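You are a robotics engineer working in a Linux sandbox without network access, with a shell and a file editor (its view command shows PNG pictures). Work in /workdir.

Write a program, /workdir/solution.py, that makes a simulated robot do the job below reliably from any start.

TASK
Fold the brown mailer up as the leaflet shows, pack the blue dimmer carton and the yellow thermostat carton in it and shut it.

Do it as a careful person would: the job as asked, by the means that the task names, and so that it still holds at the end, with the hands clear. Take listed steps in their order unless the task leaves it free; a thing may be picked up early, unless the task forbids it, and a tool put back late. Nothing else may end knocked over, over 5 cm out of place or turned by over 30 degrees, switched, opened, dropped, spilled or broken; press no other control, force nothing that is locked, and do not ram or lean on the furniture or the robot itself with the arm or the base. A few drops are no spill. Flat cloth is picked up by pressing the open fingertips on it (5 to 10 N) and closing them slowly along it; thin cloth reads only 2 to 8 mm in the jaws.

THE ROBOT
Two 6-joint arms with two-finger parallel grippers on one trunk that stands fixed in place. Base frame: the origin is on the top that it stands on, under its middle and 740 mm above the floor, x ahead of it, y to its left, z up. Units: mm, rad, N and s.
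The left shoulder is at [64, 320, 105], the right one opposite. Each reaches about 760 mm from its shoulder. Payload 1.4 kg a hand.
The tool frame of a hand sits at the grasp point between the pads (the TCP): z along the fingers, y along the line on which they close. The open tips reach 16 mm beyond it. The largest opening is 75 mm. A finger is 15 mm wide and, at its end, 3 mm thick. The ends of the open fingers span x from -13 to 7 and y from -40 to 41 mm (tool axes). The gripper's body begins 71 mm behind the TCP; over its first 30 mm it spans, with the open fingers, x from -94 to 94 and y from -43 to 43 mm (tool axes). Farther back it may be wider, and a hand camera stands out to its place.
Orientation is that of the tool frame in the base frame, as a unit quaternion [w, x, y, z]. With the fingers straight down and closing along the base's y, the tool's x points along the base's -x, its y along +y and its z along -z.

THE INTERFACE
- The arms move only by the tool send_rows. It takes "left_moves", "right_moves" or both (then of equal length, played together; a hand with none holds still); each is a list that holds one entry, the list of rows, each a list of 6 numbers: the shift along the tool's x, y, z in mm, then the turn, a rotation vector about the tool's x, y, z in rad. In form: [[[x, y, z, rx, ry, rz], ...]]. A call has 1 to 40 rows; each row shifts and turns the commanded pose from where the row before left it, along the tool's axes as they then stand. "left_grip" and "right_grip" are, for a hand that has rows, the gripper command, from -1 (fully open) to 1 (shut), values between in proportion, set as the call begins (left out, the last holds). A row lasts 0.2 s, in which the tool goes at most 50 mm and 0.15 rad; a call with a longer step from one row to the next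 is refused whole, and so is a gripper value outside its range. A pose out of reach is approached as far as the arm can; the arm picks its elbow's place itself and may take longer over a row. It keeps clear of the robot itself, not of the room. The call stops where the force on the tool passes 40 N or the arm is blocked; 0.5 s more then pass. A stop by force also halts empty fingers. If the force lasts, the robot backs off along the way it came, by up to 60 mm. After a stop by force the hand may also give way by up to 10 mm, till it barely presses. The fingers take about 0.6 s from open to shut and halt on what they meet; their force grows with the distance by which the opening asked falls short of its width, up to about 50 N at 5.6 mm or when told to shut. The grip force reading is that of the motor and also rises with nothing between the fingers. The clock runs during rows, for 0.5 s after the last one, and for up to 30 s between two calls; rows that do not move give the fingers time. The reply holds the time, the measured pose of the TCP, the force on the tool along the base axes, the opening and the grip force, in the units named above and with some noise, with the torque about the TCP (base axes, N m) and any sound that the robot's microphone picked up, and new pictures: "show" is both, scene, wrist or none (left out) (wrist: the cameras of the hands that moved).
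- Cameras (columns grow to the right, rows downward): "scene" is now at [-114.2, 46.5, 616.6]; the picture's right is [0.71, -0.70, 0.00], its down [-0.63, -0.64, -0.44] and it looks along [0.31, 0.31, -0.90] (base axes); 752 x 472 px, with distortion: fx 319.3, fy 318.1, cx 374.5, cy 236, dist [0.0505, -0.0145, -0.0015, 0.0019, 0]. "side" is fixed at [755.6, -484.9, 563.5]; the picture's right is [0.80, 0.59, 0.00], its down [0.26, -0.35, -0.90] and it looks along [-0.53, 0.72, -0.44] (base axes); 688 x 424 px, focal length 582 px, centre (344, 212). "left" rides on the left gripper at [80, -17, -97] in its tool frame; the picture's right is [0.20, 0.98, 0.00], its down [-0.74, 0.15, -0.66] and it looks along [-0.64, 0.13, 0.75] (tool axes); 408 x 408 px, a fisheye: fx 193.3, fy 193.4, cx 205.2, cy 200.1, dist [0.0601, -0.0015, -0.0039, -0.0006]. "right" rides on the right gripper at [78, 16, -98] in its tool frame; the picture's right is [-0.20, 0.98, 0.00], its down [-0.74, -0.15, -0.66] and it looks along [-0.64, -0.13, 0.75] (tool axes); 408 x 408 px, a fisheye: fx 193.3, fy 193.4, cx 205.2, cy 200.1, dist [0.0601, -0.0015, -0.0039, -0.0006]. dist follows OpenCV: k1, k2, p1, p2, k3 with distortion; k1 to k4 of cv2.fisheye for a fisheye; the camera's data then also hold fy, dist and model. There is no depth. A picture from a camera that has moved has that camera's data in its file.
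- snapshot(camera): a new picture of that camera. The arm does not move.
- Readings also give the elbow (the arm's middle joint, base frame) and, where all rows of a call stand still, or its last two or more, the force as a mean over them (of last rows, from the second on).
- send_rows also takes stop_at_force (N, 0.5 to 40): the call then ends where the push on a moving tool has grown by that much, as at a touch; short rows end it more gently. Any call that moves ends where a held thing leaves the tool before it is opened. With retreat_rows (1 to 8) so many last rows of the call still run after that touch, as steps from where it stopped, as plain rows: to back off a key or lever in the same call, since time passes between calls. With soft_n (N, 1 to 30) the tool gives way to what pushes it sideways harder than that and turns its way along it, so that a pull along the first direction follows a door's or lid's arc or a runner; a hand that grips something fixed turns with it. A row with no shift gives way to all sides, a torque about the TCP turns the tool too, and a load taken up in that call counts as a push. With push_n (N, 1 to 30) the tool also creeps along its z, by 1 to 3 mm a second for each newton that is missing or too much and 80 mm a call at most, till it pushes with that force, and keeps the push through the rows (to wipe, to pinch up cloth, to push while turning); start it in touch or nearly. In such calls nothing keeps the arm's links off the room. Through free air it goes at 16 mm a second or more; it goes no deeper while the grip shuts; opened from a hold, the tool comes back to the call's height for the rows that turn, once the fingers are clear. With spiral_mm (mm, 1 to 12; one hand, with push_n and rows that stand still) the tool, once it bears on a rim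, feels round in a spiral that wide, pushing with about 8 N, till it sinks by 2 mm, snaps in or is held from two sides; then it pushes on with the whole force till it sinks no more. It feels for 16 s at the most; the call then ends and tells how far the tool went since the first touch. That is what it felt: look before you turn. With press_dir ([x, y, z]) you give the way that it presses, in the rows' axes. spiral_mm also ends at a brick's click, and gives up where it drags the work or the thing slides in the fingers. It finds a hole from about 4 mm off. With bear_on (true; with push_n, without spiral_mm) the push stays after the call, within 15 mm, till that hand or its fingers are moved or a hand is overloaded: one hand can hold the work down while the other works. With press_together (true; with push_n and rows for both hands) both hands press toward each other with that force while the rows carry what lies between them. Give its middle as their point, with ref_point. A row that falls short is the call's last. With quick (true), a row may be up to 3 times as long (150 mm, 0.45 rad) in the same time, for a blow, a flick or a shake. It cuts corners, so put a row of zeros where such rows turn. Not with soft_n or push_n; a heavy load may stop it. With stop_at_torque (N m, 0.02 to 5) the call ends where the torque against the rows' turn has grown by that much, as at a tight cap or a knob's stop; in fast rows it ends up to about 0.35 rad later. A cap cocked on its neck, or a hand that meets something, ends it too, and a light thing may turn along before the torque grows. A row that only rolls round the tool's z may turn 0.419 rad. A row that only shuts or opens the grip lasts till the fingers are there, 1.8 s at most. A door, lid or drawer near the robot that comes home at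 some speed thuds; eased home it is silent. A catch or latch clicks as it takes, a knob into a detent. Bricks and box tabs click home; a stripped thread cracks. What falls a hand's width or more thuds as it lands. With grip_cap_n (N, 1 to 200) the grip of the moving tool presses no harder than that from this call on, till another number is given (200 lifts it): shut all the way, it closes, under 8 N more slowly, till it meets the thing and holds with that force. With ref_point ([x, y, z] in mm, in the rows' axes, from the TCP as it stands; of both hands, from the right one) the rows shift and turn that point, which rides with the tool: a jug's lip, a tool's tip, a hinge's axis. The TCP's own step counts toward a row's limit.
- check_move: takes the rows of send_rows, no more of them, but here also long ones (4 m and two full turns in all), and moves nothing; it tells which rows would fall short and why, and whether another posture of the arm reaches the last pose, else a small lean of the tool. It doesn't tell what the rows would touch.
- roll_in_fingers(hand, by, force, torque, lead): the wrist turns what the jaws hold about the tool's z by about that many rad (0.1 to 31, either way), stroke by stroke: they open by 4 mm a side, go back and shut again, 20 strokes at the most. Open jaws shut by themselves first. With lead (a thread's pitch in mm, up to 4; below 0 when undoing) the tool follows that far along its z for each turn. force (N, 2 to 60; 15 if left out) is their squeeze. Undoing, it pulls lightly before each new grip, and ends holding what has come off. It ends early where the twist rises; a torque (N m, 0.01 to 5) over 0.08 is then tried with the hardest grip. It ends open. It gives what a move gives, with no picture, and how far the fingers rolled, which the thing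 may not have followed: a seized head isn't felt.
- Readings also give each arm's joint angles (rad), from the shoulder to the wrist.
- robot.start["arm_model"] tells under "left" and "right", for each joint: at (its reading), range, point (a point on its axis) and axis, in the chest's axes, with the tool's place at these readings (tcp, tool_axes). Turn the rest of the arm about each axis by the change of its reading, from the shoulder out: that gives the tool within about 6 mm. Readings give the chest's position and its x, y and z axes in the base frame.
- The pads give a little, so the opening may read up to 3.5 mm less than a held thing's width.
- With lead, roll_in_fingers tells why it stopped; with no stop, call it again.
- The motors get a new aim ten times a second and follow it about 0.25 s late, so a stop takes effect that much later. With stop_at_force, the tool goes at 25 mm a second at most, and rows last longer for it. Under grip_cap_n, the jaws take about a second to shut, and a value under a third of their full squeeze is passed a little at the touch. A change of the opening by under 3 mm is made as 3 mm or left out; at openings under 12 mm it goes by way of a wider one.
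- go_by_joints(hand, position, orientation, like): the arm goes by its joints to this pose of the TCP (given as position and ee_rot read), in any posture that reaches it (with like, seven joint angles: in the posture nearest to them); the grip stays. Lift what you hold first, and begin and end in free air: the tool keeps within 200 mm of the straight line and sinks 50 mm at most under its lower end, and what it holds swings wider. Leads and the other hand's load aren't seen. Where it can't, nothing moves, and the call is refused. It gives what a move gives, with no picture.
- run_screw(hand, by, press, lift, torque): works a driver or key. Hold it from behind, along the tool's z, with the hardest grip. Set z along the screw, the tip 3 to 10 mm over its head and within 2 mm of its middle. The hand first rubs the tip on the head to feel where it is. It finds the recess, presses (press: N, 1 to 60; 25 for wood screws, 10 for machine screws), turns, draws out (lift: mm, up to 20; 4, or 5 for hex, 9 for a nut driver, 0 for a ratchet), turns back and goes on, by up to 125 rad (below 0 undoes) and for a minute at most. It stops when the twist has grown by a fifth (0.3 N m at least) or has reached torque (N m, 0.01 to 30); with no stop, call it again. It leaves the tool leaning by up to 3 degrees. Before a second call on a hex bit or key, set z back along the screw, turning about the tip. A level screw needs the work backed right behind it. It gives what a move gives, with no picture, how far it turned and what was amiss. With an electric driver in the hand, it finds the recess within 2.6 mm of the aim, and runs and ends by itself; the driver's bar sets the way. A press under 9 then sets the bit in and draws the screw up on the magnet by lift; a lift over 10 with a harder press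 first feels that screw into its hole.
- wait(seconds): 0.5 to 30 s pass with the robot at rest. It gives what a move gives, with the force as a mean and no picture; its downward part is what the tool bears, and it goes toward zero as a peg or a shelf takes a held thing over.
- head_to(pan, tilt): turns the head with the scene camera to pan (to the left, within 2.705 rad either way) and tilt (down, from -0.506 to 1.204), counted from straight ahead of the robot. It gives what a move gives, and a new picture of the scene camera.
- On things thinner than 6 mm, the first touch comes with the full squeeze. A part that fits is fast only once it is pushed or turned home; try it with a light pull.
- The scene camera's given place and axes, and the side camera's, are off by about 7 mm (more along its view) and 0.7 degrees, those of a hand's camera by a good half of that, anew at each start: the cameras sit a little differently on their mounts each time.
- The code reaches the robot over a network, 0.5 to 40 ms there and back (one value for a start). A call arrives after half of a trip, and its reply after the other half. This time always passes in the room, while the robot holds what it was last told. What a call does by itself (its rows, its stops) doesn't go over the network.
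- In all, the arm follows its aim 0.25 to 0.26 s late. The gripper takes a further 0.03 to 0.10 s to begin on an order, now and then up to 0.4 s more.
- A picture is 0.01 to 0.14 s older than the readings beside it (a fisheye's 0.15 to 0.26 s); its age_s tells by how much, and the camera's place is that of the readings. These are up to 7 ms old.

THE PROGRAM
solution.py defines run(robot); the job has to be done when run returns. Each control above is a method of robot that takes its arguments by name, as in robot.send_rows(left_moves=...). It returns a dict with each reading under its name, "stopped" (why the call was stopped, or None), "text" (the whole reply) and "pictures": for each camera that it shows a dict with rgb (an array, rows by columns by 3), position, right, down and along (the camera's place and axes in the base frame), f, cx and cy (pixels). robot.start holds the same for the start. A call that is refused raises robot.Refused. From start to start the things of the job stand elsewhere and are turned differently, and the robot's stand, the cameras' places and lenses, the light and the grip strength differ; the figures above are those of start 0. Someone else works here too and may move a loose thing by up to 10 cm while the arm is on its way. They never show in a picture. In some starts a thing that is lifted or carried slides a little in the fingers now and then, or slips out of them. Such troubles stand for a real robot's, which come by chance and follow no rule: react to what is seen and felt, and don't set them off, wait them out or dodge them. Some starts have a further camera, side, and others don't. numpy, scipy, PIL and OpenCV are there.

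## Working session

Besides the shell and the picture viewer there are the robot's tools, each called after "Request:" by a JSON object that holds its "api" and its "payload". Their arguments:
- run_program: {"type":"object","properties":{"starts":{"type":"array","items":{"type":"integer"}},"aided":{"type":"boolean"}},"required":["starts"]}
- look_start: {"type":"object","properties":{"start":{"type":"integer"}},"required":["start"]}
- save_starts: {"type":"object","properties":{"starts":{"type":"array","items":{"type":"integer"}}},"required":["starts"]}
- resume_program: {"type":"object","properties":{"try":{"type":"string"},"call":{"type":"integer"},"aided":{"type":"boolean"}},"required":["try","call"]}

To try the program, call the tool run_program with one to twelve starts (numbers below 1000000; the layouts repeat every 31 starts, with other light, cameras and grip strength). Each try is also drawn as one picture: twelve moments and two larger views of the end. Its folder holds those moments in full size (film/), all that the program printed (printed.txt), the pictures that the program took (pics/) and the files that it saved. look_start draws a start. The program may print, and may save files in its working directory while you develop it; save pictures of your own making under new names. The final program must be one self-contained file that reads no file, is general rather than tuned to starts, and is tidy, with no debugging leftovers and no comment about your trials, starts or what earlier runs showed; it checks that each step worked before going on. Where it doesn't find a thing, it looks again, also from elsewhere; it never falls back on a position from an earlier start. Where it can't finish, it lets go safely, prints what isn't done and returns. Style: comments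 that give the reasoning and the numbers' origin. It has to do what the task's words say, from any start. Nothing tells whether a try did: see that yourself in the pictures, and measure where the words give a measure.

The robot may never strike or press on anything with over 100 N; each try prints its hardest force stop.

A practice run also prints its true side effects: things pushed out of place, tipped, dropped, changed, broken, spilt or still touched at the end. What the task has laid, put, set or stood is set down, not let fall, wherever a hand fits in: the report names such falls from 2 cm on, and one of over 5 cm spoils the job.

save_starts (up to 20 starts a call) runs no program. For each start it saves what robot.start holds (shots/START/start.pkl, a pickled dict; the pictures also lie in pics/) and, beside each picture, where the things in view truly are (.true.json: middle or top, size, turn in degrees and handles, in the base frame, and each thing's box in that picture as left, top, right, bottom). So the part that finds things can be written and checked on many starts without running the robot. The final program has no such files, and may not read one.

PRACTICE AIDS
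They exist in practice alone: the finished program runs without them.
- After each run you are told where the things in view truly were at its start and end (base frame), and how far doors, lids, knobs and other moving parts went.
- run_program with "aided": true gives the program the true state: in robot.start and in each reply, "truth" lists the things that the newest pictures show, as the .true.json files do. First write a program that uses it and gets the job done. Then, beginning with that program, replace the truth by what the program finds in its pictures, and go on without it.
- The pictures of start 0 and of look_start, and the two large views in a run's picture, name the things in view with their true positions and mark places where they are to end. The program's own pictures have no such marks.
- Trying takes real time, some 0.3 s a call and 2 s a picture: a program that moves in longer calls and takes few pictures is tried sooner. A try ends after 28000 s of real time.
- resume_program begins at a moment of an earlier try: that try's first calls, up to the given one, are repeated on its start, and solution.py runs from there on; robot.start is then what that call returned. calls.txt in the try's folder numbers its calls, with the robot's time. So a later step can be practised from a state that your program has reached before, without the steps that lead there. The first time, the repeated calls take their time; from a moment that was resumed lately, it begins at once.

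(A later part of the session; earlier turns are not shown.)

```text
truly, at the end (base frame, mm): brown mailer middle [330.0, -17.0, 2.0], turned -68.0 degrees; blue dimmer carton middle [340.0, -42.0, 14.0], turned -158.0 degrees; brown mailer inside top [334.0, -15.0, 3.0], turned -68.0 degrees; yellow thermostat carton middle [320.0, 18.0, 12.0], turned -159.0 degrees; order board middle [173.0, 522.0, 4.0], turned -178.0 degrees; brown mailer right front ear middle [334.0, -113.0, 32.0], turned to 89.5 degrees (shut 90.0, open 0.0); brown mailer right wall top middle [364.0, -100.0, 65.0], turned to 82.6 degrees (shut 90.0, open 0.0); brown mailer right outer wall middle [365.0, -103.0, 33.0], turned to 89.6 degrees (shut 90.0, open 0.0); brown mailer right inner wall middle [363.0, -97.0, 34.0], turned to 96.7 degrees (shut 90.0, open 0.0); brown mailer left wall top middle [296.0, 67.0, 65.0], turned to 81.6 degrees (shut 90.0, open 0.0); brown mailer left back ear middle [326.0, 79.0, 31.0], turned to 89.5 degrees (shut 90.0, open 0.0); brown mailer right lid wing middle [360.0, -87.0, 39.0], turned to 102.9 degrees (shut 90.0, open 0.0); brown mailer left outer wall middle [295.0, 70.0, 33.0], turned to 89.6 degrees (shut 90.0, open 0.0); brown mailer left inner wall middle [297.0, 63.0, 35.0], turned to 97.7 degrees (shut 90.0, open 0.0); brown mailer left front ear middle [265.0, 54.0, 32.0], turned to 89.5 degrees (shut 90.0, open 0.0); brown mailer left lid wing middle [301.0, 55.0, 39.0], turned to 100.8 degrees (shut 90.0, open 0.0)
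truly, parts that move: brown mailer right front ear turns from 90 (shut) to 0 (open) degrees: -0 at the start, -68.2 to 148.7 on the way, 89.5 at the end; brown mailer right wall top turns from 90 (shut) to 0 (open) degrees: 0 at the start, -0.9 to 127.8 on the way, 82.6 at the end; brown mailer right inner wall turns from 90 (shut) to 0 (open) degrees: 0 at the start, 0 to 105.7 on the way, 96.7 at the end; brown mailer right outer wall turns from 90 (shut) to 0 (open) degrees: -0 at the start, -0.1 to 90.4 on the way, 89.6 at the end; brown mailer front wall turns from 90 (shut) to 0 (open) degrees: 0 at the start, 0 to 159.4 on the way, 89.6 at the end; brown mailer right back ear turns from 90 (shut) to 0 (open) degrees: 0 at the start, -73.8 to 145.7 on the way, 89.5 at the end; brown mailer left front ear turns from 90 (shut) to 0 (open) degrees: -0 at the start, -72.6 to 153.3 on the way, 89.5 at the end; brown mailer back wall turns from 90 (shut) to 0 (open) degrees: -0 at the start, -0 to 161.4 on the way, 90.8 at the end
The mailer is folded, packed and shut.

start 144: the program ran to its end; ended at 1212 s after 504 calls; force stops 0; side effects: none; picture: runs/096_start144/film.png
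truly, at the start (base frame, mm): brown mailer middle [279.0, 241.0, 2.0], turned 75.0 degrees; blue dimmer carton middle [138.0, 589.0, 19.0], turned -108.0 degrees; brown mailer inside top [276.0, 242.0, 3.0], turned 75.0 degrees; yellow thermostat carton middle [224.0, 561.0, 17.0], turned -108.0 degrees; brown mailer right front ear middle [396.0, 330.0, 2.0], turned to -0.0 degrees (shut 90.0, open 0.0); brown mailer front wall middle [367.0, 218.0, 2.0], turned to 0.0 degrees (shut 90.0, open 0.0); brown mailer right outer wall middle [312.0, 362.0, 2.0], turned to -0.0 degrees (shut 90.0, open 0.0); brown mailer right wall top middle [321.0, 396.0, 2.0], turned to 0.0 degrees (shut 90.0, open 0.0); brown mailer right inner wall middle [330.0, 429.0, 2.0], turned to 0.0 degrees (shut 90.0, open 0.0); brown mailer right back ear middle [224.0, 377.0, 2.0], turned to 0.0 degrees (shut 90.0, open 0.0); brown mailer left front ear middle [335.0, 106.0, 2.0], turned to -0.0 degrees (shut 90.0, open 0.0); brown mailer back wall middle [192.0, 265.0, 2.0], turned to -0.0 degrees (shut 90.0, open 0.0); brown mailer left outer wall middle [247.0, 121.0, 2.0], turned to -0.0 degrees (shut 90.0, open 0.0); brown mailer left wall top middle [238.0, 87.0, 2.0], turned to 0.0 degrees (shut 90.0, open 0.0); brown mailer left back ear middle [163.0, 153.0, 2.0], turned to 0.0 degrees (shut 90.0, open 0.0); brown mailer right lid wing middle [133.0, 390.0, 2.0], turned to 0.0 degrees (shut 90.0, open 0.0)
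truly, at the end (base frame, mm): brown mailer middle [326.0, 12.0, 2.0], turned -89.0 degrees; brown mailer inside top [330.0, 12.0, 3.0], turned -89.0 degrees; yellow thermostat carton middle [330.0, 48.0, 12.0], turned -179.0 degrees; order board middle [181.0, 585.0, 4.0], turned -108.0 degrees; brown mailer left wall top middle [324.0, 102.0, 65.0], turned to 82.5 degrees (shut 90.0, open 0.0); brown mailer left front ear middle [291.0, 102.0, 32.0], turned to 89.5 degrees (shut 90.0, open 0.0); brown mailer left outer wall middle [324.0, 106.0, 33.0], turned to 89.6 degrees (shut 90.0, open 0.0); brown mailer left inner wall middle [324.0, 98.0, 34.0], turned to 96.8 degrees (shut 90.0, open 0.0); brown mailer right front ear middle [294.0, -79.0, 32.0], turned to 89.5 degrees (shut 90.0, open 0.0); brown mailer left back ear middle [356.0, 103.0, 31.0], turned to 89.5 degrees (shut 90.0, open 0.0); brown mailer right wall top middle [327.0, -78.0, 65.0], turned to 85.9 degrees (shut 90.0, open 0.0); brown mailer right outer wall middle [327.0, -81.0, 33.0], turned to 89.6 degrees (shut 90.0, open 0.0); brown mailer right inner wall middle [327.0, -74.0, 34.0], turned to 93.4 degrees (shut 90.0, open 0.0); brown mailer right lid wing middle [328.0, -65.0, 39.0], turned to 103.0 degrees (shut 90.0, open 0.0); brown mailer right back ear middle [360.0, -77.0, 31.0], turned to 89.5 degrees (shut 90.0, open 0.0); brown mailer front wall middle [266.0, 11.0, 33.0], turned to 89.3 degrees (shut 90.0, open 0.0)
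truly, parts that move: brown mailer right front ear turns from 90 (shut) to 0 (open) degrees: -0 at the start, -67.9 to 149.3 on the way, 89.5 at the end; brown mailer front wall turns from 90 (shut) to 0 (open) degrees: 0 at the start, 0 to 159.3 on the way, 89.3 at the end; brown mailer right outer wall turns from 90 (shut) to 0 (open) degrees: -0 at the start, -0.1 to 90.4 on the way, 89.6 at the end; brown mailer right wall top turns from 90 (shut) to 0 (open) degrees: 0 at the start, -1.4 to 116.7 on the way, 85.9 at the end; brown mailer right inner wall turns from 90 (shut) to 0 (open) degrees: 0 at the start, 0 to 105.6 on the way, 93.4 at the end; brown mailer right back ear turns from 90 (shut) to 0 (open) degrees: 0 at the start, -71.4 to 147.9 on the way, 89.5 at the end; brown mailer left front ear turns from 90 (shut) to 0 (open) degrees: -0 at the start, -72.3 to 152.4 on the way, 89.5 at the end; brown mailer back wall turns from 90 (shut) to 0 (open) degrees: -0 at the start, -0.1 to 160.8 on the way, 90.9 at the end
The mailer is folded, packed and shut.

start 145: the program ran to its end; ended at 14 s after 7 calls; force stops 0; side effects: none; picture: runs/096_start145/film.png
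truly, at the start (base frame, mm): brown mailer middle [280.0, 204.0, 2.0], turned 60.0 degrees; blue dimmer carton middle [136.0, 603.0, 19.0], turned -171.0 degrees; brown mailer inside top [277.0, 206.0, 3.0], turned 60.0 degrees; yellow thermostat carton middle [150.0, 514.0, 17.0], turned -171.0 degrees; brown mailer right front ear middle [415.0, 260.0, 2.0], turned to -0.0 degrees (shut 90.0, open 0.0); brown mailer right outer wall middle [342.0, 312.0, 2.0], turned to -0.0 degrees (shut 90.0, open 0.0); brown mailer right wall top middle [360.0, 342.0, 2.0], turned to 0.0 degrees (shut 90.0, open 0.0); brown mailer right inner wall middle [377.0, 372.0, 2.0], turned to 0.0 degrees (shut 90.0, open 0.0); brown mailer front wall middle [358.0, 159.0, 2.0], turned to 0.0 degrees (shut 90.0, open 0.0); brown mailer right back ear middle [261.0, 349.0, 2.0], turned to 0.0 degrees (shut 90.0, open 0.0); brown mailer back wall middle [201.0, 249.0, 2.0], turned to -0.0 degrees (shut 90.0, open 0.0); brown mailer right lid wing middle [176.0, 385.0, 2.0], turned to 0.0 degrees (shut 90.0, open 0.0); brown mailer left front ear middle [299.0, 58.0, 2.0], turned to -0.0 degrees (shut 90.0, open 0.0); brown mailer left outer wall middle [218.0, 95.0, 2.0], turned to -0.0 degrees (shut 90.0, open 0.0); brown mailer lid middle [124.0, 293.0, 2.0], turned to -0.0 degrees (shut 90.0, open 0.0); brown mailer left back ear middle [145.0, 147.0, 2.0], turned to 0.0 degrees (shut 90.0, open 0.0)
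truly, at the end (base frame, mm): brown mailer middle [280.0, 204.0, 2.0], turned 60.0 degrees; blue dimmer carton middle [136.0, 603.0, 19.0], turned -171.0 degrees; brown mailer inside top [277.0, 206.0, 3.0], turned 60.0 degrees; yellow thermostat carton middle [150.0, 514.0, 17.0], turned -171.0 degrees; brown mailer right front ear middle [415.0, 260.0, 2.0], turned to -0.0 degrees (shut 90.0, open 0.0); brown mailer right outer wall middle [342.0, 312.0, 2.0], turned to -0.0 degrees (shut 90.0, open 0.0); brown mailer right wall top middle [360.0, 342.0, 2.0], turned to 0.0 degrees (shut 90.0, open 0.0); brown mailer right inner wall middle [377.0, 372.0, 2.0], turned to 0.0 degrees (shut 90.0, open 0.0); brown mailer front wall middle [358.0, 159.0, 2.0], turned to 0.0 degrees (shut 90.0, open 0.0); brown mailer right back ear middle [261.0, 349.0, 2.0], turned to 0.0 degrees (shut 90.0, open 0.0); brown mailer back wall middle [201.0, 249.0, 2.0], turned to -0.0 degrees (shut 90.0, open 0.0); brown mailer right lid wing middle [176.0, 385.0, 2.0], turned to 0.0 degrees (shut 90.0, open 0.0); brown mailer left front ear middle [299.0, 58.0, 2.0], turned to -0.0 degrees (shut 90.0, open 0.0); brown mailer left outer wall middle [218.0, 95.0, 2.0], turned to -0.0 degrees (shut 90.0, open 0.0); brown mailer lid middle [124.0, 293.0, 2.0], turned to -0.0 degrees (shut 90.0, open 0.0); brown mailer left back ear middle [145.0, 147.0, 2.0], turned to 0.0 degrees (shut 90.0, open 0.0)
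truly, parts that move: brown mailer right front ear turns from 90 (shut) to 0 (open) degrees: -0 at the start, -0 to -0 on the way, -0 at the end; brown mailer right outer wall turns from 90 (shut) to 0 (open) degrees: -0 at the start, -0 to -0 on the way, -0 at the end; brown mailer right wall top turns from 90 (shut) to 0 (open) degrees: 0 at the start, 0 to 0 on the way, 0 at the end; brown mailer right inner wall turns from 90 (shut) to 0 (open) degrees: 0 at the start, 0 to 0 on the way, 0 at the end; brown mailer front wall turns from 90 (shut) to 0 (open) degrees: 0 at the start, 0 to 0 on the way, 0 at the end; brown mailer right back ear turns from 90 (shut) to 0 (open) degrees: 0 at the start, 0 to 0 on the way, 0 at the end; brown mailer back wall turns from 90 (shut) to 0 (open) degrees: -0 at the start, -0 to -0 on the way, -0 at the end; brown mailer right lid wing turns from 90 (shut) to 0 (open) degrees: 0 at the start, 0 to 0 on the way, 0 at the end

start 146: the program ran to its end; ended at 1386 s after 564 calls; force stops 0; side effects: none; picture: runs/096_start146/film.png
truly, at the start (base frame, mm): brown mailer middle [154.0, 117.0, 2.0], turned -105.0 degrees; blue dimmer carton middle [244.0, -169.0, 19.0], turned -150.0 degrees; brown mailer inside top [158.0, 116.0, 3.0], turned -105.0 degrees; yellow thermostat carton middle [290.0, -246.0, 17.0], turned -150.0 degrees; brown mailer left lid wing middle [355.0, 173.0, 2.0], turned to 0.0 degrees (shut 90.0, open 0.0); order board middle [266.0, -206.0, 4.0], turned -150.0 degrees; brown mailer left back ear middle [270.0, 207.0, 2.0], turned to 0.0 degrees (shut 90.0, open 0.0); brown mailer left inner wall middle [204.0, 305.0, 2.0], turned to 0.0 degrees (shut 90.0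, open 0.0); brown mailer left wall top middle [195.0, 272.0, 2.0], turned to 0.0 degrees (shut 90.0, open 0.0); mailer leaflet middle [569.0, 110.0, 133.0], turned -108.0 degrees; brown mailer left outer wall middle [186.0, 238.0, 2.0], turned to -0.0 degrees (shut 90.0, open 0.0); brown mailer lid middle [327.0, 71.0, 2.0], turned to -0.0 degrees (shut 90.0, open 0.0); brown mailer tuck flap middle [409.0, 49.0, 2.0], turned to -0.0 degrees (shut 90.0, open 0.0); brown mailer back wall middle [241.0, 94.0, 2.0], turned to -0.0 degrees (shut 90.0, open 0.0); brown mailer right lid wing middle [301.0, -31.0, 2.0], turned to 0.0 degrees (shut 90.0, open 0.0); brown mailer left front ear middle [97.0, 253.0, 2.0], turned to -0.0 degrees (shut 90.0, open 0.0)
truly, at the end (base frame, mm): brown mailer middle [313.0, 68.0, 2.0], turned -81.0 degrees; blue dimmer carton middle [325.0, 42.0, 14.0], turned -169.0 degrees; brown mailer inside top [317.0, 68.0, 3.0], turned -81.0 degrees; yellow thermostat carton middle [317.0, 106.0, 12.0], turned -170.0 degrees; order board middle [270.0, -205.0, 4.0], turned -149.0 degrees; brown mailer left wall top middle [299.0, 157.0, 65.0], turned to 89.7 degrees (shut 90.0, open 0.0); brown mailer left outer wall middle [298.0, 160.0, 33.0], turned to 89.6 degrees (shut 90.0, open 0.0); brown mailer left front ear middle [266.0, 152.0, 32.0], turned to 89.5 degrees (shut 90.0, open 0.0); brown mailer left inner wall middle [299.0, 153.0, 34.0], turned to 89.6 degrees (shut 90.0, open 0.0); brown mailer left back ear middle [331.0, 162.0, 31.0], turned to 89.5 degrees (shut 90.0, open 0.0); brown mailer left lid wing middle [302.0, 144.0, 39.0], turned to 101.1 degrees (shut 90.0, open 0.0); brown mailer right wall top middle [327.0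, -22.0, 65.0], turned to 88.3 degrees (shut 90.0, open 0.0); brown mailer right front ear middle [294.0, -27.0, 32.0], turned to 89.5 degrees (shut 90.0, open 0.0); brown mailer right outer wall middle [327.0, -25.0, 33.0], turned to 89.6 degrees (shut 90.0, open 0.0); brown mailer right inner wall middle [326.0, -18.0, 34.0], turned to 91.0 degrees (shut 90.0, open 0.0); brown mailer right back ear middle [359.0, -16.0, 31.0], turned to 89.5 degrees (shut 90.0, open 0.0)
truly, parts that move: brown mailer left lid wing turns from 90 (shut) to 0 (open) degrees: 0 at the start, -4 to 172 on the way, 101.1 at the end; brown mailer left back ear turns from 90 (shut) to 0 (open) degrees: 0 at the start, -59.7 to 144.9 on the way, 89.5 at the end; brown mailer left inner wall turns from 90 (shut) to 0 (open) degrees: 0 at the start, -0.3 to 106.6 on the way, 89.6 at the end; brown mailer left wall top turns from 90 (shut) to 0 (open) degrees: 0 at the start, 0 to 123.7 on the way, 89.7 at the end; brown mailer left outer wall turns from 90 (shut) to 0 (open) degrees: -0 at the start, -0.1 to 90.4 on the way, 89.6 at the end; brown mailer lid turns from 90 (shut) to 0 (open) degrees: -0 at the start, -7.1 to 91.4 on the way, 91.4 at the end; brown mailer tuck flap turns from 90 (shut) to 0 (open) degrees: -0 at the start, -1.7 to 115.2 on the way, 88.2 at the end; brown mailer back wall turns from 90 (shut) to 0 (open) degrees: -0 at the start, -0.1 to 157.6 on the way, 90.9 at the end
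The mailer is folded, packed and shut.

start 148: the program ran to its end; ended at 1498 s after 591 calls; force stops 0; side effects: none; picture: runs/096_start148/film.png
truly, at the start (base frame, mm): brown mailer middle [263.0, 214.0, 2.0], turned 70.0 degrees; blue dimmer carton middle [185.0, 575.0, 19.0], turned -28.0 degrees; brown mailer inside top [260.0, 215.0, 3.0], turned 70.0 degrees; yellow thermostat carton middle [226.0, 655.0, 17.0], turned -28.0 degrees; brown mailer right front ear middle [387.0, 292.0, 2.0], turned to -0.0 degrees (shut 90.0, open 0.0); brown mailer right outer wall middle [306.0, 331.0, 2.0], turned to -0.0 degrees (shut 90.0, open 0.0); brown mailer right wall top middle [318.0, 364.0, 2.0], turned to 0.0 degrees (shut 90.0, open 0.0); brown mailer right inner wall middle [330.0, 396.0, 2.0], turned to 0.0 degrees (shut 90.0, open 0.0); brown mailer front wall middle [348.0, 183.0, 2.0], turned to 0.0 degrees (shut 90.0, open 0.0); brown mailer right back ear middle [220.0, 354.0, 2.0], turned to 0.0 degrees (shut 90.0, open 0.0); brown mailer back wall middle [178.0, 245.0, 2.0], turned to -0.0 degrees (shut 90.0, open 0.0); brown mailer left front ear middle [307.0, 74.0, 2.0], turned to -0.0 degrees (shut 90.0, open 0.0); brown mailer left outer wall middle [220.0, 97.0, 2.0], turned to -0.0 degrees (shut 90.0, open 0.0); brown mailer right lid wing middle [130.0, 375.0, 2.0], turned to 0.0 degrees (shut 90.0, open 0.0); brown mailer left wall top middle [208.0, 64.0, 2.0], turned to 0.0 degrees (shut 90.0, open 0.0); brown mailer lid middle [95.0, 276.0, 2.0], turned to -0.0 degrees (shut 90.0, open 0.0)
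truly, at the end (base frame, mm): brown mailer middle [189.0, 24.0, 2.0], turned -92.0 degrees; blue dimmer carton middle [207.0, -22.0, 14.0], turned 179.0 degrees; brown mailer inside top [193.0, 23.0, 3.0], turned -92.0 degrees; yellow thermostat carton middle [199.0, 61.0, 12.0], turned 180.0 degrees; order board middle [204.0, 614.0, 4.0], turned -28.0 degrees; brown mailer left wall top middle [193.0, 152.0, 57.0], turned to 44.9 degrees (shut 90.0, open 0.0); brown mailer left outer wall middle [192.0, 135.0, 28.0], turned to 55.6 degrees (shut 90.0, open 0.0); brown mailer left inner wall middle [192.0, 120.0, 64.0], turned to 73.2 degrees (shut 90.0, open 0.0); brown mailer left lid wing middle [214.0, 105.0, 116.0], turned to 90.8 degrees (shut 90.0, open 0.0); brown mailer left back ear middle [224.0, 113.0, 31.0], turned to 88.0 degrees (shut 90.0, open 0.0); brown mailer left front ear middle [159.0, 116.0, 32.0], turned to 87.2 degrees (shut 90.0, open 0.0); brown mailer right lid wing middle [209.0, -61.0, 116.0], turned to 84.3 degrees (shut 90.0, open 0.0); brown mailer right wall top middle [186.0, -67.0, 64.0], turned to 94.3 degrees (shut 90.0, open 0.0); brown mailer right outer wall middle [186.0, -70.0, 33.0], turned to 89.6 degrees (shut 90.0, open 0.0); brown mailer right back ear middle [218.0, -67.0, 31.0], turned to 89.5 degrees (shut 90.0, open 0.0); brown mailer right inner wall middle [186.0, -63.0, 33.0], turned to 85.0 degrees (shut 90.0, open 0.0)
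truly, parts that move: brown mailer right front ear turns from 90 (shut) to 0 (open) degrees: -0 at the start, -68.7 to 153.2 on the way, 89.5 at the end; brown mailer right outer wall turns from 90 (shut) to 0 (open) degrees: -0 at the start, -0.1 to 90.4 on the way, 89.6 at the end; brown mailer right wall top turns from 90 (shut) to 0 (open) degrees: 0 at the start, -0.8 to 126.6 on the way, 94.3 at the end; brown mailer right inner wall turns from 90 (shut) to 0 (open) degrees: 0 at the start, 0 to 107.6 on the way, 85 at the end; brown mailer front wall turns from 90 (shut) to 0 (open) degrees: 0 at the start, 0 to 159.5 on the way, 89.9 at the end; brown mailer right back ear turns from 90 (shut) to 0 (open) degrees: 0 at the start, -73.2 to 145.3 on the way, 89.5 at the end; brown mailer back wall turns from 90 (shut) to 0 (open) degrees: -0 at the start, -0 to 161.2 on the way, 91.2 at the end; brown mailer left front ear turns from 90 (shut) to 0 (open) degrees: -0 at the start, -72.8 to 155.2 on the way, 87.2 at the end
Not done: lower the lid; tuck the lid in; press the lid shut

start 150: the program ran to its end; ended at 1270 s after 520 calls; force stops 0; side effects: none; picture: runs/096_start150/film.png
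truly, at the start (base frame, mm): brown mailer middle [261.0, 207.0, 2.0], turned 111.0 degrees; blue dimmer carton middle [260.0, 544.0, 19.0], turned 46.0 degrees; brown mailer inside top [257.0, 206.0, 3.0], turned 111.0 degrees; yellow thermostat carton middle [196.0, 606.0, 17.0], turned 46.0 degrees; brown mailer front wall middle [345.0, 239.0, 2.0], turned to 0.0 degrees (shut 90.0, open 0.0); brown mailer right front ear middle [302.0, 347.0, 2.0], turned to -0.0 degrees (shut 90.0, open 0.0); brown mailer left front ear middle [386.0, 131.0, 2.0], turned to -0.0 degrees (shut 90.0, open 0.0); brown mailer right outer wall middle [216.0, 324.0, 2.0], turned to -0.0 degrees (shut 90.0, open 0.0); brown mailer right wall top middle [203.0, 356.0, 2.0], turned to 0.0 degrees (shut 90.0, open 0.0); brown mailer left outer wall middle [306.0, 90.0, 2.0], turned to -0.0 degrees (shut 90.0, open 0.0); brown mailer right inner wall middle [191.0, 388.0, 2.0], turned to 0.0 degrees (shut 90.0, open 0.0); brown mailer left wall top middle [318.0, 58.0, 2.0], turned to 0.0 degrees (shut 90.0, open 0.0); brown mailer back wall middle [176.0, 174.0, 2.0], turned to -0.0 degrees (shut 90.0, open 0.0); brown mailer right back ear middle [136.0, 283.0, 2.0], turned to 0.0 degrees (shut 90.0, open 0.0); brown mailer left inner wall middle [330.0, 26.0, 2.0], turned to 0.0 degrees (shut 90.0, open 0.0); brown mailer left back ear middle [219.0, 67.0, 2.0], turned to 0.0 degrees (shut 90.0, open 0.0)
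truly, at the end (base frame, mm): brown mailer middle [327.0, -10.0, 2.0], turned -91.0 degrees; blue dimmer carton middle [333.0, -42.0, 14.0], turned -3.0 degrees; brown mailer inside top [331.0, -10.0, 3.0], turned -91.0 degrees; yellow thermostat carton middle [332.0, 23.0, 12.0], turned -3.0 degrees; order board middle [235.0, 586.0, 4.0], turned 45.0 degrees; brown mailer right wall top middle [325.0, -100.0, 65.0], turned to 86.0 degrees (shut 90.0, open 0.0); brown mailer right outer wall middle [325.0, -104.0, 33.0], turned to 89.6 degrees (shut 90.0, open 0.0); brown mailer right inner wall middle [325.0, -97.0, 34.0], turned to 93.3 degrees (shut 90.0, open 0.0); brown mailer right lid wing middle [326.0, -87.0, 39.0], turned to 103.1 degrees (shut 90.0, open 0.0); brown mailer right back ear middle [357.0, -101.0, 31.0], turned to 89.5 degrees (shut 90.0, open 0.0); brown mailer left front ear middle [297.0, 81.0, 32.0], turned to 89.5 degrees (shut 90.0, open 0.0); brown mailer left wall top middle [330.0, 80.0, 64.0], turned to 93.9 degrees (shut 90.0, open 0.0); brown mailer left outer wall middle [330.0, 83.0, 33.0], turned to 89.6 degrees (shut 90.0, open 0.0); brown mailer left inner wall middle [330.0, 76.0, 33.0], turned to 85.5 degrees (shut 90.0, open 0.0); brown mailer left lid wing middle [330.0, 67.0, 39.0], turned to 100.9 degrees (shut 90.0, open 0.0); brown mailer left back ear middle [362.0, 79.0, 31.0], turned to 89.5 degrees (shut 90.0, open 0.0)
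truly, parts that move: brown mailer front wall turns from 90 (shut) to 0 (open) degrees: 0 at the start, 0 to 141 on the way, 89.4 at the end; brown mailer right front ear turns from 90 (shut) to 0 (open) degrees: -0 at the start, -12.7 to 148.4 on the way, 89.5 at the end; brown mailer left front ear turns from 90 (shut) to 0 (open) degrees: -0 at the start, -12.7 to 145.8 on the way, 89.5 at the end; brown mailer right outer wall turns from 90 (shut) to 0 (open) degrees: -0 at the start, -0.1 to 90.4 on the way, 89.6 at the end; brown mailer right wall top turns from 90 (shut) to 0 (open) degrees: 0 at the start, -1.9 to 122 on the way, 86 at the end; brown mailer left outer wall turns from 90 (shut) to 0 (open) degrees: -0 at the start, -0.1 to 90.4 on the way, 89.6 at the end; brown mailer right inner wall turns from 90 (shut) to 0 (open) degrees: 0 at the start, 0 to 106.4 on the way, 93.3 at the end; brown mailer left wall top turns from 90 (shut) to 0 (open) degrees: 0 at the start, -1 to 126 on the way, 93.9 at the end
The mailer is folded, packed and shut.

start 151: the program ran to its end; ended at 1316 s after 543 calls; force stops 0; side effects: none; picture: runs/096_start151/film.png
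truly, at the start (base frame, mm): brown mailer middle [246.0, -106.0, 2.0], turned 86.0 degrees; blue dimmer carton middle [287.0, 223.0, 19.0], turned 109.0 degrees; brown mailer inside top [242.0, -106.0, 3.0], turned 86.0 degrees; yellow thermostat carton middle [202.0, 194.0, 17.0], turned 109.0 degrees; brown mailer left front ear middle [327.0, -229.0, 2.0], turned to -0.0 degrees (shut 90.0, open 0.0); brown mailer left inner wall middle [233.0, -300.0, 2.0], turned to 0.0 degrees (shut 90.0, open 0.0); brown mailer left wall top middle [235.0, -266.0, 2.0], turned to 0.0 degrees (shut 90.0, open 0.0); order board middle [247.0, 209.0, 4.0], turned 109.0 degrees; brown mailer left outer wall middle [238.0, -231.0, 2.0], turned to -0.0 degrees (shut 90.0, open 0.0); brown mailer front wall middle [336.0, -113.0, 2.0], turned to 0.0 degrees (shut 90.0, open 0.0); brown mailer right inner wall middle [260.0, 87.0, 2.0], turned to 0.0 degrees (shut 90.0, open 0.0); brown mailer left back ear middle [149.0, -216.0, 2.0], turned to 0.0 degrees (shut 90.0, open 0.0); brown mailer right wall top middle [257.0, 53.0, 2.0], turned to 0.0 degrees (shut 90.0, open 0.0); brown mailer right front ear middle [343.0, 3.0, 2.0], turned to -0.0 degrees (shut 90.0, open 0.0); brown mailer right outer wall middle [255.0, 18.0, 2.0], turned to -0.0 degrees (shut 90.0, open 0.0); brown mailer back wall middle [156.0, -100.0, 2.0], turned to -0.0 degrees (shut 90.0, open 0.0)
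truly, at the end (base frame, mm): brown mailer middle [309.0, 16.0, 2.0], turned -93.0 degrees; blue dimmer carton middle [313.0, -12.0, 14.0], turned 177.0 degrees; brown mailer inside top [313.0, 16.0, 3.0], turned -93.0 degrees; yellow thermostat carton middle [308.0, 53.0, 12.0], turned 0.0 degrees; order board middle [249.0, 217.0, 4.0], turned 109.0 degrees; brown mailer left front ear middle [281.0, 108.0, 32.0], turned to 89.5 degrees (shut 90.0, open 0.0); brown mailer left wall top middle [314.0, 106.0, 65.0], turned to 86.3 degrees (shut 90.0, open 0.0); brown mailer left outer wall middle [314.0, 110.0, 33.0], turned to 89.6 degrees (shut 90.0, open 0.0); brown mailer left inner wall middle [314.0, 102.0, 34.0], turned to 93.0 degrees (shut 90.0, open 0.0); brown mailer left lid wing middle [314.0, 94.0, 39.0], turned to 101.0 degrees (shut 90.0, open 0.0); brown mailer left back ear middle [346.0, 104.0, 31.0], turned to 89.5 degrees (shut 90.0, open 0.0); brown mailer right wall top middle [304.0, -74.0, 65.0], turned to 81.2 degrees (shut 90.0, open 0.0); brown mailer right front ear middle [271.0, -72.0, 32.0], turned to 89.5 degrees (shut 90.0, open 0.0); brown mailer right outer wall middle [304.0, -77.0, 33.0], turned to 89.6 degrees (shut 90.0, open 0.0); brown mailer right inner wall middle [304.0, -70.0, 35.0], turned to 98.1 degrees (shut 90.0, open 0.0); brown mailer right back ear middle [336.0, -76.0, 31.0], turned to 89.5 degrees (shut 90.0, open 0.0)
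truly, parts that move: brown mailer left front ear turns from 90 (shut) to 0 (open) degrees: -0 at the start, -67.5 to 154.6 on the way, 89.5 at the end; brown mailer left inner wall turns from 90 (shut) to 0 (open) degrees: 0 at the start, 0 to 110.1 on the way, 93 at the end; brown mailer left wall top turns from 90 (shut) to 0 (open) degrees: 0 at the start, -1.9 to 89.3 on the way, 86.3 at the end; brown mailer left outer wall turns from 90 (shut) to 0 (open) degrees: -0 at the start, -0.6 to 90.4 on the way, 89.6 at the end; brown mailer front wall turns from 90 (shut) to 0 (open) degrees: 0 at the start, 0 to 159.2 on the way, 89.5 at the end; brown mailer right inner wall turns from 90 (shut) to 0 (open) degrees: 0 at the start, -0.9 to 109.2 on the way, 98.1 at the end; brown mailer left back ear turns from 90 (shut) to 0 (open) degrees: 0 at the start, -74.1 to 152.1 on the way, 89.5 at the end; brown mailer right wall top turns from 90 (shut) to 0 (open) degrees: 0 at the start, -2 to 122.4 on the way, 81.2 at the end
The mailer is folded, packed and shut.

start 152: the program ran to its end; ended at 1243 s after 517 calls; force stops 0; side effects: none; picture: runs/096_start152/film.png
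truly, at the start (base frame, mm): brown mailer middle [263.0, 229.0, 2.0], turned 116.0 degrees; blue dimmer carton middle [173.0, 569.0, 19.0], turned -57.0 degrees; brown mailer inside top [259.0, 228.0, 3.0], turned 116.0 degrees; yellow thermostat carton middle [249.0, 617.0, 17.0], turned -57.0 degrees; brown mailer front wall middle [344.0, 269.0, 2.0], turned to 0.0 degrees (shut 90.0, open 0.0); brown mailer left front ear middle [394.0, 165.0, 2.0], turned to -0.0 degrees (shut 90.0, open 0.0); brown mailer right front ear middle [291.0, 373.0, 2.0], turned to -0.0 degrees (shut 90.0, open 0.0); brown mailer left outer wall middle [318.0, 117.0, 2.0], turned to -0.0 degrees (shut 90.0, open 0.0); brown mailer right outer wall middle [207.0, 341.0, 2.0], turned to -0.0 degrees (shut 90.0, open 0.0); brown mailer left wall top middle [334.0, 86.0, 2.0], turned to 0.0 degrees (shut 90.0, open 0.0); brown mailer right wall top middle [192.0, 373.0, 2.0], turned to 0.0 degrees (shut 90.0, open 0.0); brown mailer back wall middle [181.0, 189.0, 2.0], turned to -0.0 degrees (shut 90.0, open 0.0); brown mailer left inner wall middle [349.0, 55.0, 2.0], turned to 0.0 degrees (shut 90.0, open 0.0); brown mailer right inner wall middle [177.0, 403.0, 2.0], turned to 0.0 degrees (shut 90.0, open 0.0); brown mailer left back ear middle [234.0, 86.0, 2.0], turned to 0.0 degrees (shut 90.0, open 0.0); brown mailer right back ear middle [131.0, 294.0, 2.0], turned to 0.0 degrees (shut 90.0, open 0.0)
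truly, at the end (base frame, mm): brown mailer middle [312.0, -11.0, 2.0], turned -79.0 degrees; blue dimmer carton middle [309.0, -42.0, 14.0], turned -169.0 degrees; brown mailer inside top [316.0, -10.0, 3.0], turned -79.0 degrees; yellow thermostat carton middle [297.0, 23.0, 12.0], turned -170.0 degrees; order board middle [209.0, 592.0, 4.0], turned -57.0 degrees; brown mailer right front ear middle [296.0, -106.0, 32.0], turned to 89.5 degrees (shut 90.0, open 0.0); brown mailer right wall top middle [329.0, -100.0, 64.0], turned to 91.4 degrees (shut 90.0, open 0.0); brown mailer right outer wall middle [329.0, -103.0, 33.0], turned to 89.6 degrees (shut 90.0, open 0.0); brown mailer right inner wall middle [328.0, -96.0, 33.0], turned to 87.9 degrees (shut 90.0, open 0.0); brown mailer left wall top middle [295.0, 77.0, 65.0], turned to 88.8 degrees (shut 90.0, open 0.0); brown mailer right lid wing middle [327.0, -87.0, 39.0], turned to 103.0 degrees (shut 90.0, open 0.0); brown mailer left outer wall middle [294.0, 81.0, 33.0], turned to 89.6 degrees (shut 90.0, open 0.0); brown mailer left front ear middle [263.0, 71.0, 32.0], turned to 89.5 degrees (shut 90.0, open 0.0); brown mailer left back ear middle [327.0, 83.0, 31.0], turned to 89.5 degrees (shut 90.0, open 0.0); brown mailer right back ear middle [360.0, -94.0, 31.0], turned to 89.5 degrees (shut 90.0, open 0.0); brown mailer left inner wall middle [296.0, 74.0, 34.0], turned to 90.6 degrees (shut 90.0, open 0.0)
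truly, parts that move: brown mailer front wall turns from 90 (shut) to 0 (open) degrees: 0 at the start, 0 to 157.5 on the way, 89.5 at the end; brown mailer left front ear turns from 90 (shut) to 0 (open) degrees: -0 at the start, -66.5 to 153.3 on the way, 89.5 at the end; brown mailer right front ear turns from 90 (shut) to 0 (open) degrees: -0 at the start, -66.5 to 152.2 on the way, 89.5 at the end; brown mailer left outer wall turns from 90 (shut) to 0 (open) degrees: -0 at the start, -0.1 to 90.3 on the way, 89.6 at the end; brown mailer right outer wall turns from 90 (shut) to 0 (open) degrees: -0 at the start, -0.1 to 90.4 on the way, 89.6 at the end; brown mailer left wall top turns from 90 (shut) to 0 (open) degrees: 0 at the start, -0.9 to 125.8 on the way, 88.8 at the end; brown mailer right wall top turns from 90 (shut) to 0 (open) degrees: 0 at the start, -1.6 to 130.3 on the way, 91.4 at the end; brown mailer back wall turns from 90 (shut) to 0 (open) degrees: -0 at the start, -0 to 160.1 on the way, 90.9 at the end
The mailer is folded, packed and shut.

start 153: the program ran to its end; ended at 1243 s after 531 calls; force stops 0; side effects: none; picture: runs/096_start153/film.png
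truly, at the start (base frame, mm): brown mailer middle [228.0, 201.0, 2.0], turned 98.0 degrees; blue dimmer carton middle [208.0, 576.0, 19.0], turned -180.0 degrees; brown mailer inside top [224.0, 201.0, 3.0], turned 98.0 degrees; yellow thermostat carton middle [208.0, 486.0, 17.0], turned -180.0 degrees; brown mailer right front ear middle [301.0, 328.0, 2.0], turned to -0.0 degrees (shut 90.0, open 0.0); brown mailer front wall middle [317.0, 213.0, 2.0], turned to 0.0 degrees (shut 90.0, open 0.0); brown mailer right outer wall middle [211.0, 325.0, 2.0], turned to -0.0 degrees (shut 90.0, open 0.0); brown mailer right wall top middle [207.0, 360.0, 2.0], turned to 0.0 degrees (shut 90.0, open 0.0); brown mailer left front ear middle [331.0, 98.0, 2.0], turned to -0.0 degrees (shut 90.0, open 0.0); brown mailer right inner wall middle [202.0, 394.0, 2.0], turned to 0.0 degrees (shut 90.0, open 0.0); brown mailer left outer wall middle [244.0, 77.0, 2.0], turned to -0.0 degrees (shut 90.0, open 0.0); brown mailer right back ear middle [124.0, 305.0, 2.0], turned to 0.0 degrees (shut 90.0, open 0.0); brown mailer back wall middle [138.0, 189.0, 2.0], turned to -0.0 degrees (shut 90.0, open 0.0); brown mailer left wall top middle [248.0, 43.0, 2.0], turned to 0.0 degrees (shut 90.0, open 0.0); order board middle [208.0, 533.0, 4.0], turned -180.0 degrees; brown mailer left inner wall middle [253.0, 9.0, 2.0], turned to 0.0 degrees (shut 90.0, open 0.0)
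truly, at the end (base frame, mm): brown mailer middle [303.0, 24.0, 2.0], turned -90.0 degrees; blue dimmer carton middle [303.0, -5.0, 14.0], turned -179.0 degrees; brown mailer inside top [307.0, 24.0, 3.0], turned -90.0 degrees; yellow thermostat carton middle [305.0, 60.0, 12.0], turned -179.0 degrees; order board middle [209.0, 534.0, 4.0], turned -180.0 degrees; brown mailer left wall top middle [302.0, 115.0, 65.0], turned to 85.3 degrees (shut 90.0, open 0.0); brown mailer left front ear middle [269.0, 114.0, 32.0], turned to 89.5 degrees (shut 90.0, open 0.0); brown mailer left outer wall middle [302.0, 118.0, 33.0], turned to 89.6 degrees (shut 90.0, open 0.0); brown mailer left inner wall middle [302.0, 111.0, 34.0], turned to 94.0 degrees (shut 90.0, open 0.0); brown mailer left back ear middle [335.0, 115.0, 31.0], turned to 89.5 degrees (shut 90.0, open 0.0); brown mailer left lid wing middle [303.0, 102.0, 39.0], turned to 100.8 degrees (shut 90.0, open 0.0); brown mailer right wall top middle [303.0, -66.0, 65.0], turned to 85.2 degrees (shut 90.0, open 0.0); brown mailer right front ear middle [270.0, -66.0, 32.0], turned to 89.5 degrees (shut 90.0, open 0.0); brown mailer right outer wall middle [303.0, -69.0, 33.0], turned to 89.6 degrees (shut 90.0, open 0.0); brown mailer right inner wall middle [303.0, -62.0, 34.0], turned to 94.1 degrees (shut 90.0, open 0.0); brown mailer right back ear middle [335.0, -66.0, 31.0], turned to 89.5 degrees (shut 90.0, open 0.0)
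truly, parts that move: brown mailer right front ear turns from 90 (shut) to 0 (open) degrees: -0 at the start, -72.2 to 153.4 on the way, 89.5 at the end; brown mailer front wall turns from 90 (shut) to 0 (open) degrees: 0 at the start, 0 to 159.3 on the way, 89.3 at the end; brown mailer right outer wall turns from 90 (shut) to 0 (open) degrees: -0 at the start, -0.1 to 90.4 on the way, 89.6 at the end; brown mailer right wall top turns from 90 (shut) to 0 (open) degrees: 0 at the start, -1.3 to 120.1 on the way, 85.2 at the end; brown mailer left front ear turns from 90 (shut) to 0 (open) degrees: -0 at the start, -70.4 to 155.7 on the way, 89.5 at the end; brown mailer right inner wall turns from 90 (shut) to 0 (open) degrees: 0 at the start, 0 to 109.1 on the way, 94.1 at the end; brown mailer left outer wall turns from 90 (shut) to 0 (open) degrees: -0 at the start, -0.1 to 90.4 on the way, 89.6 at the end; brown mailer right back ear turns from 90 (shut) to 0 (open) degrees: 0 at the start, -72.4 to 144.8 on the way, 89.5 at the end
The mailer is folded, packed and shut.

start 154: the program ran to its end; ended at 1426 s after 586 calls; force stops 0; side effects: none; picture: runs/096_start154/film.png
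truly, at the start (base frame, mm): brown mailer middle [260.0, -157.0, 2.0], turned 57.0 degrees; blue dimmer carton middle [289.0, 195.0, 19.0], turned 65.0 degrees; brown mailer inside top [256.0, -155.0, 3.0], turned 57.0 degrees; yellow thermostat carton middle [207.0, 234.0, 17.0], turned 65.0 degrees; brown mailer front wall middle [335.0, -207.0, 2.0], turned to 0.0 degrees (shut 90.0, open 0.0); brown mailer left front ear middle [270.0, -303.0, 2.0], turned to -0.0 degrees (shut 90.0, open 0.0); order board middle [250.0, 214.0, 4.0], turned 65.0 degrees; brown mailer right front ear middle [398.0, -109.0, 2.0], turned to -0.0 degrees (shut 90.0, open 0.0); brown mailer left outer wall middle [191.0, -261.0, 2.0], turned to -0.0 degrees (shut 90.0, open 0.0); brown mailer left wall top middle [171.0, -290.0, 2.0], turned to 0.0 degrees (shut 90.0, open 0.0); brown mailer left inner wall middle [153.0, -319.0, 2.0], turned to 0.0 degrees (shut 90.0, open 0.0); brown mailer right outer wall middle [329.0, -53.0, 2.0], turned to -0.0 degrees (shut 90.0, open 0.0); brown mailer right wall top middle [348.0, -24.0, 2.0], turned to 0.0 degrees (shut 90.0, open 0.0); brown mailer back wall middle [184.0, -107.0, 2.0], turned to -0.0 degrees (shut 90.0, open 0.0); brown mailer left back ear middle [121.0, -205.0, 2.0], turned to 0.0 degrees (shut 90.0, open 0.0); brown mailer right inner wall middle [367.0, 5.0, 2.0], turned to 0.0 degrees (shut 90.0, open 0.0)
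truly, at the end (base frame, mm): brown mailer middle [315.0, 3.0, 2.0], turned -82.0 degrees; blue dimmer carton middle [320.0, -31.0, 14.0], turned 11.0 degrees; brown mailer inside top [319.0, 3.0, 3.0], turned -82.0 degrees; yellow thermostat carton middle [314.0, 38.0, 12.0], turned -173.0 degrees; order board middle [250.0, 214.0, 4.0], turned 65.0 degrees; brown mailer left wall top middle [303.0, 92.0, 65.0], turned to 84.8 degrees (shut 90.0, open 0.0); brown mailer left outer wall middle [303.0, 95.0, 33.0], turned to 89.6 degrees (shut 90.0, open 0.0); brown mailer right front ear middle [295.0, -91.0, 32.0], turned to 89.5 degrees (shut 90.0, open 0.0); brown mailer left front ear middle [271.0, 88.0, 32.0], turned to 89.5 degrees (shut 90.0, open 0.0); brown mailer right wall top middle [327.0, -87.0, 65.0], turned to 82.6 degrees (shut 90.0, open 0.0); brown mailer left inner wall middle [304.0, 88.0, 34.0], turned to 94.6 degrees (shut 90.0, open 0.0); brown mailer left back ear middle [335.0, 96.0, 31.0], turned to 89.5 degrees (shut 90.0, open 0.0); brown mailer right outer wall middle [328.0, -90.0, 33.0], turned to 89.6 degrees (shut 90.0, open 0.0); brown mailer left lid wing middle [306.0, 80.0, 39.0], turned to 100.7 degrees (shut 90.0, open 0.0); brown mailer right inner wall middle [327.0, -83.0, 34.0], turned to 96.7 degrees (shut 90.0, open 0.0); brown mailer right lid wing middle [327.0, -73.0, 39.0], turned to 102.9 degrees (shut 90.0, open 0.0)
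truly, parts that move: brown mailer front wall turns from 90 (shut) to 0 (open) degrees: 0 at the start, 0 to 150.9 on the way, 89.6 at the end; brown mailer left front ear turns from 90 (shut) to 0 (open) degrees: -0 at the start, -43.9 to 152.6 on the way, 89.5 at the end; brown mailer right front ear turns from 90 (shut) to 0 (open) degrees: -0 at the start, -43.9 to 153.7 on the way, 89.5 at the end; brown mailer left outer wall turns from 90 (shut) to 0 (open) degrees: -0 at the start, -0.5 to 90.4 on the way, 89.6 at the end; brown mailer left wall top turns from 90 (shut) to 0 (open) degrees: 0 at the start, -1.2 to 122.6 on the way, 84.8 at the end; brown mailer left inner wall turns from 90 (shut) to 0 (open) degrees: 0 at the start, 0 to 110.1 on the way, 94.6 at the end; brown mailer right outer wall turns from 90 (shut) to 0 (open) degrees: -0 at the start, -0.1 to 90.4 on the way, 89.6 at the end; brown mailer right wall top turns from 90 (shut) to 0 (open) degrees: 0 at the start, -2.6 to 119.4 on the way, 82.6 at the end
The mailer is folded, packed and shut.
```

```bash
cd /workdir; for s in 139 142 143 144 145 146 148 150 151 152 153 154; do echo "--- $s"; grep "^##\|#[2-5]\|!!\|EXC" runs/096_start$s/out.txt | cut -c1-190; done
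```

```text
--- 139
  !! call 111 raise the back wall: stopped in row 17 (right hand): the force on the tool passed its limit at 40 N (the readings are from after the stop); the commanded pose is now the measur
## stopped in row 17 (right hand): the force on the tool passed its limit at 40 N (the readings are from after the stop); the commanded pose is now the measured one
## the right hand has no way to [ 120. -520.  110.]
## the right hand has no way to [ 200. -470.  110.]
## the right hand has no way to [ 330. -450.  110.]
## the mailer cannot be made out
## the right hand has no way to [ 120. -520.  110.]
## the right hand has no way to [ 200. -470.  110.]
## the right hand has no way to [ 330. -450.  110.]
## the mailer cannot be made out
## Not done: raise the front wall; fold the left ears in; fold the right ears in; crease the left side wall; crease the right side wall; roll the left side wall over; roll the right side wal
--- 142
  !! call 319 roll the left side wall over: stopped in row 3 (left hand): the held thing left the tool; the commanded pose is now the measured one
== 486 t1168 tuck the lid in #2
== 503 t1211 tuck the lid in #3
== 520 t1254 tuck the lid in #4
== 537 t1297 tuck the lid in #5
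## the right hand cannot reach [ 253. -168.  115.]
## could not tuck the lid in
## Not done: tuck the lid in; press the lid shut
--- 143
  !! call 305 roll the left side wall over: stopped in row 4 (left hand): the held thing left the tool; the commanded pose is now the measured one
  !! call 340 roll the right side wall over: stopped in row 4 (right hand): the held thing left the tool; the commanded pose is now the measured one
== 485 t1154 tuck the lid in #2
## the right hand has no way to [353. -33. 173.]
== 493 t1173 tuck the lid in #3
## the right hand has no way to [348. -36. 173.]
== 501 t1192 tuck the lid in #4
## The mailer is folded, packed and shut.
--- 144
  !! call 323 roll the left side wall over: stopped in row 3 (left hand): the held thing left the tool; the commanded pose is now the measured one
  !! call 359 roll the right side wall over: stopped in row 2 (right hand): the held thing left the tool; the commanded pose is now the measured one
## The mailer is folded, packed and shut.
--- 145
## the table cannot be seen
EXC as_balls:897 < recover:2247 < give_up:2364 < run:2382 AttributeError("'NoneType' object has no attribute 'cloud'")
--- 146
  !! call 106 raise the back wall: stopped in row 6 (right hand): the arm was blocked (forearm on something outside); the commanded pose is now the measured one
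## stopped in row 6 (right hand): the arm was blocked (forearm on something outside); the commanded pose is now the measured one
  !! call 110 raise the back wall: stopped in row 4 (right hand): the arm was blocked (forearm on something outside); the commanded pose is now the measured one
  !! call 133 raise the front wall: left hand out of reach, approached as far as the arm can: row 13 (row 13: the arm would meet the robot's body; short by 4.0 mm and 0.017 rad)
  !! call 200 fold the left ears in: left hand out of reach, approached as far as the arm can: row 14 (row 14: the arm would meet the robot's body; short by 19.0 mm and 0.052 rad)
## a hand fell short of its way
== 205 t491 fold the left ears in #2
  !! call 206 fold the left ears in: left hand out of reach, approached as far as the arm can: row 14 (row 14: the arm would meet the robot's body; short by 17.0 mm and 0.052 rad)
## a hand fell short of its way
== 221 t554 fold the left ears in #3
## The mailer is folded, packed and shut.
--- 148
  !! call 299 roll the left side wall over: stopped in row 5 (left hand): the held thing left the tool; the commanded pose is now the measured one
== 321 t756 roll the left side wall over #2
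== 517 t1254 lower the lid #2
== 531 t1302 lower the lid #3
== 561 t1394 lower the lid #4
== 575 t1442 lower the lid #5
## could not lower the lid
## Not done: lower the lid; tuck the lid in; press the lid shut
--- 150
  !! call 107 raise the front wall: right hand out of reach, approached as far as the arm can: row 21 (row 21: the arm can't take that pose from this posture; short by 6.0 mm and 0.017 rad)
## The mailer is folded, packed and shut.
--- 151
  !! call 351 roll the left side wall over: stopped in row 4 (left hand): the held thing left the tool; the commanded pose is now the measured one
  !! call 395 roll the right side wall over: stopped in row 3 (right hand): the held thing left the tool; the commanded pose is now the measured one
  !! call 445 pack the yellow thermostat carton: stopped in row 4 (right hand): the held thing left the tool; the commanded pose is now the measured one
## stopped in row 4 (right hand): the held thing left the tool; the commanded pose is now the measured one
== 452 t1063 pack the yellow thermostat carton #2
## The mailer is folded, packed and shut.
--- 152
## SPOILT on purpose
== 493 t1174 tuck the lid in #2
## The mailer is folded, packed and shut.
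--- 153
== 333 t770 roll the left side wall over #2
  !! call 374 roll the right side wall over: stopped in row 2 (right hand): the held thing left the tool; the commanded pose is now the measured one
## The mailer is folded, packed and shut.
--- 154
  !! call 414 roll the right side wall over: stopped in row 4 (right hand): the held thing left the tool; the commanded pose is now the measured one
== 545 t1315 tuck the lid in #2
== 562 t1358 tuck the lid in #3
## The mailer is folded, packed and shut.
```

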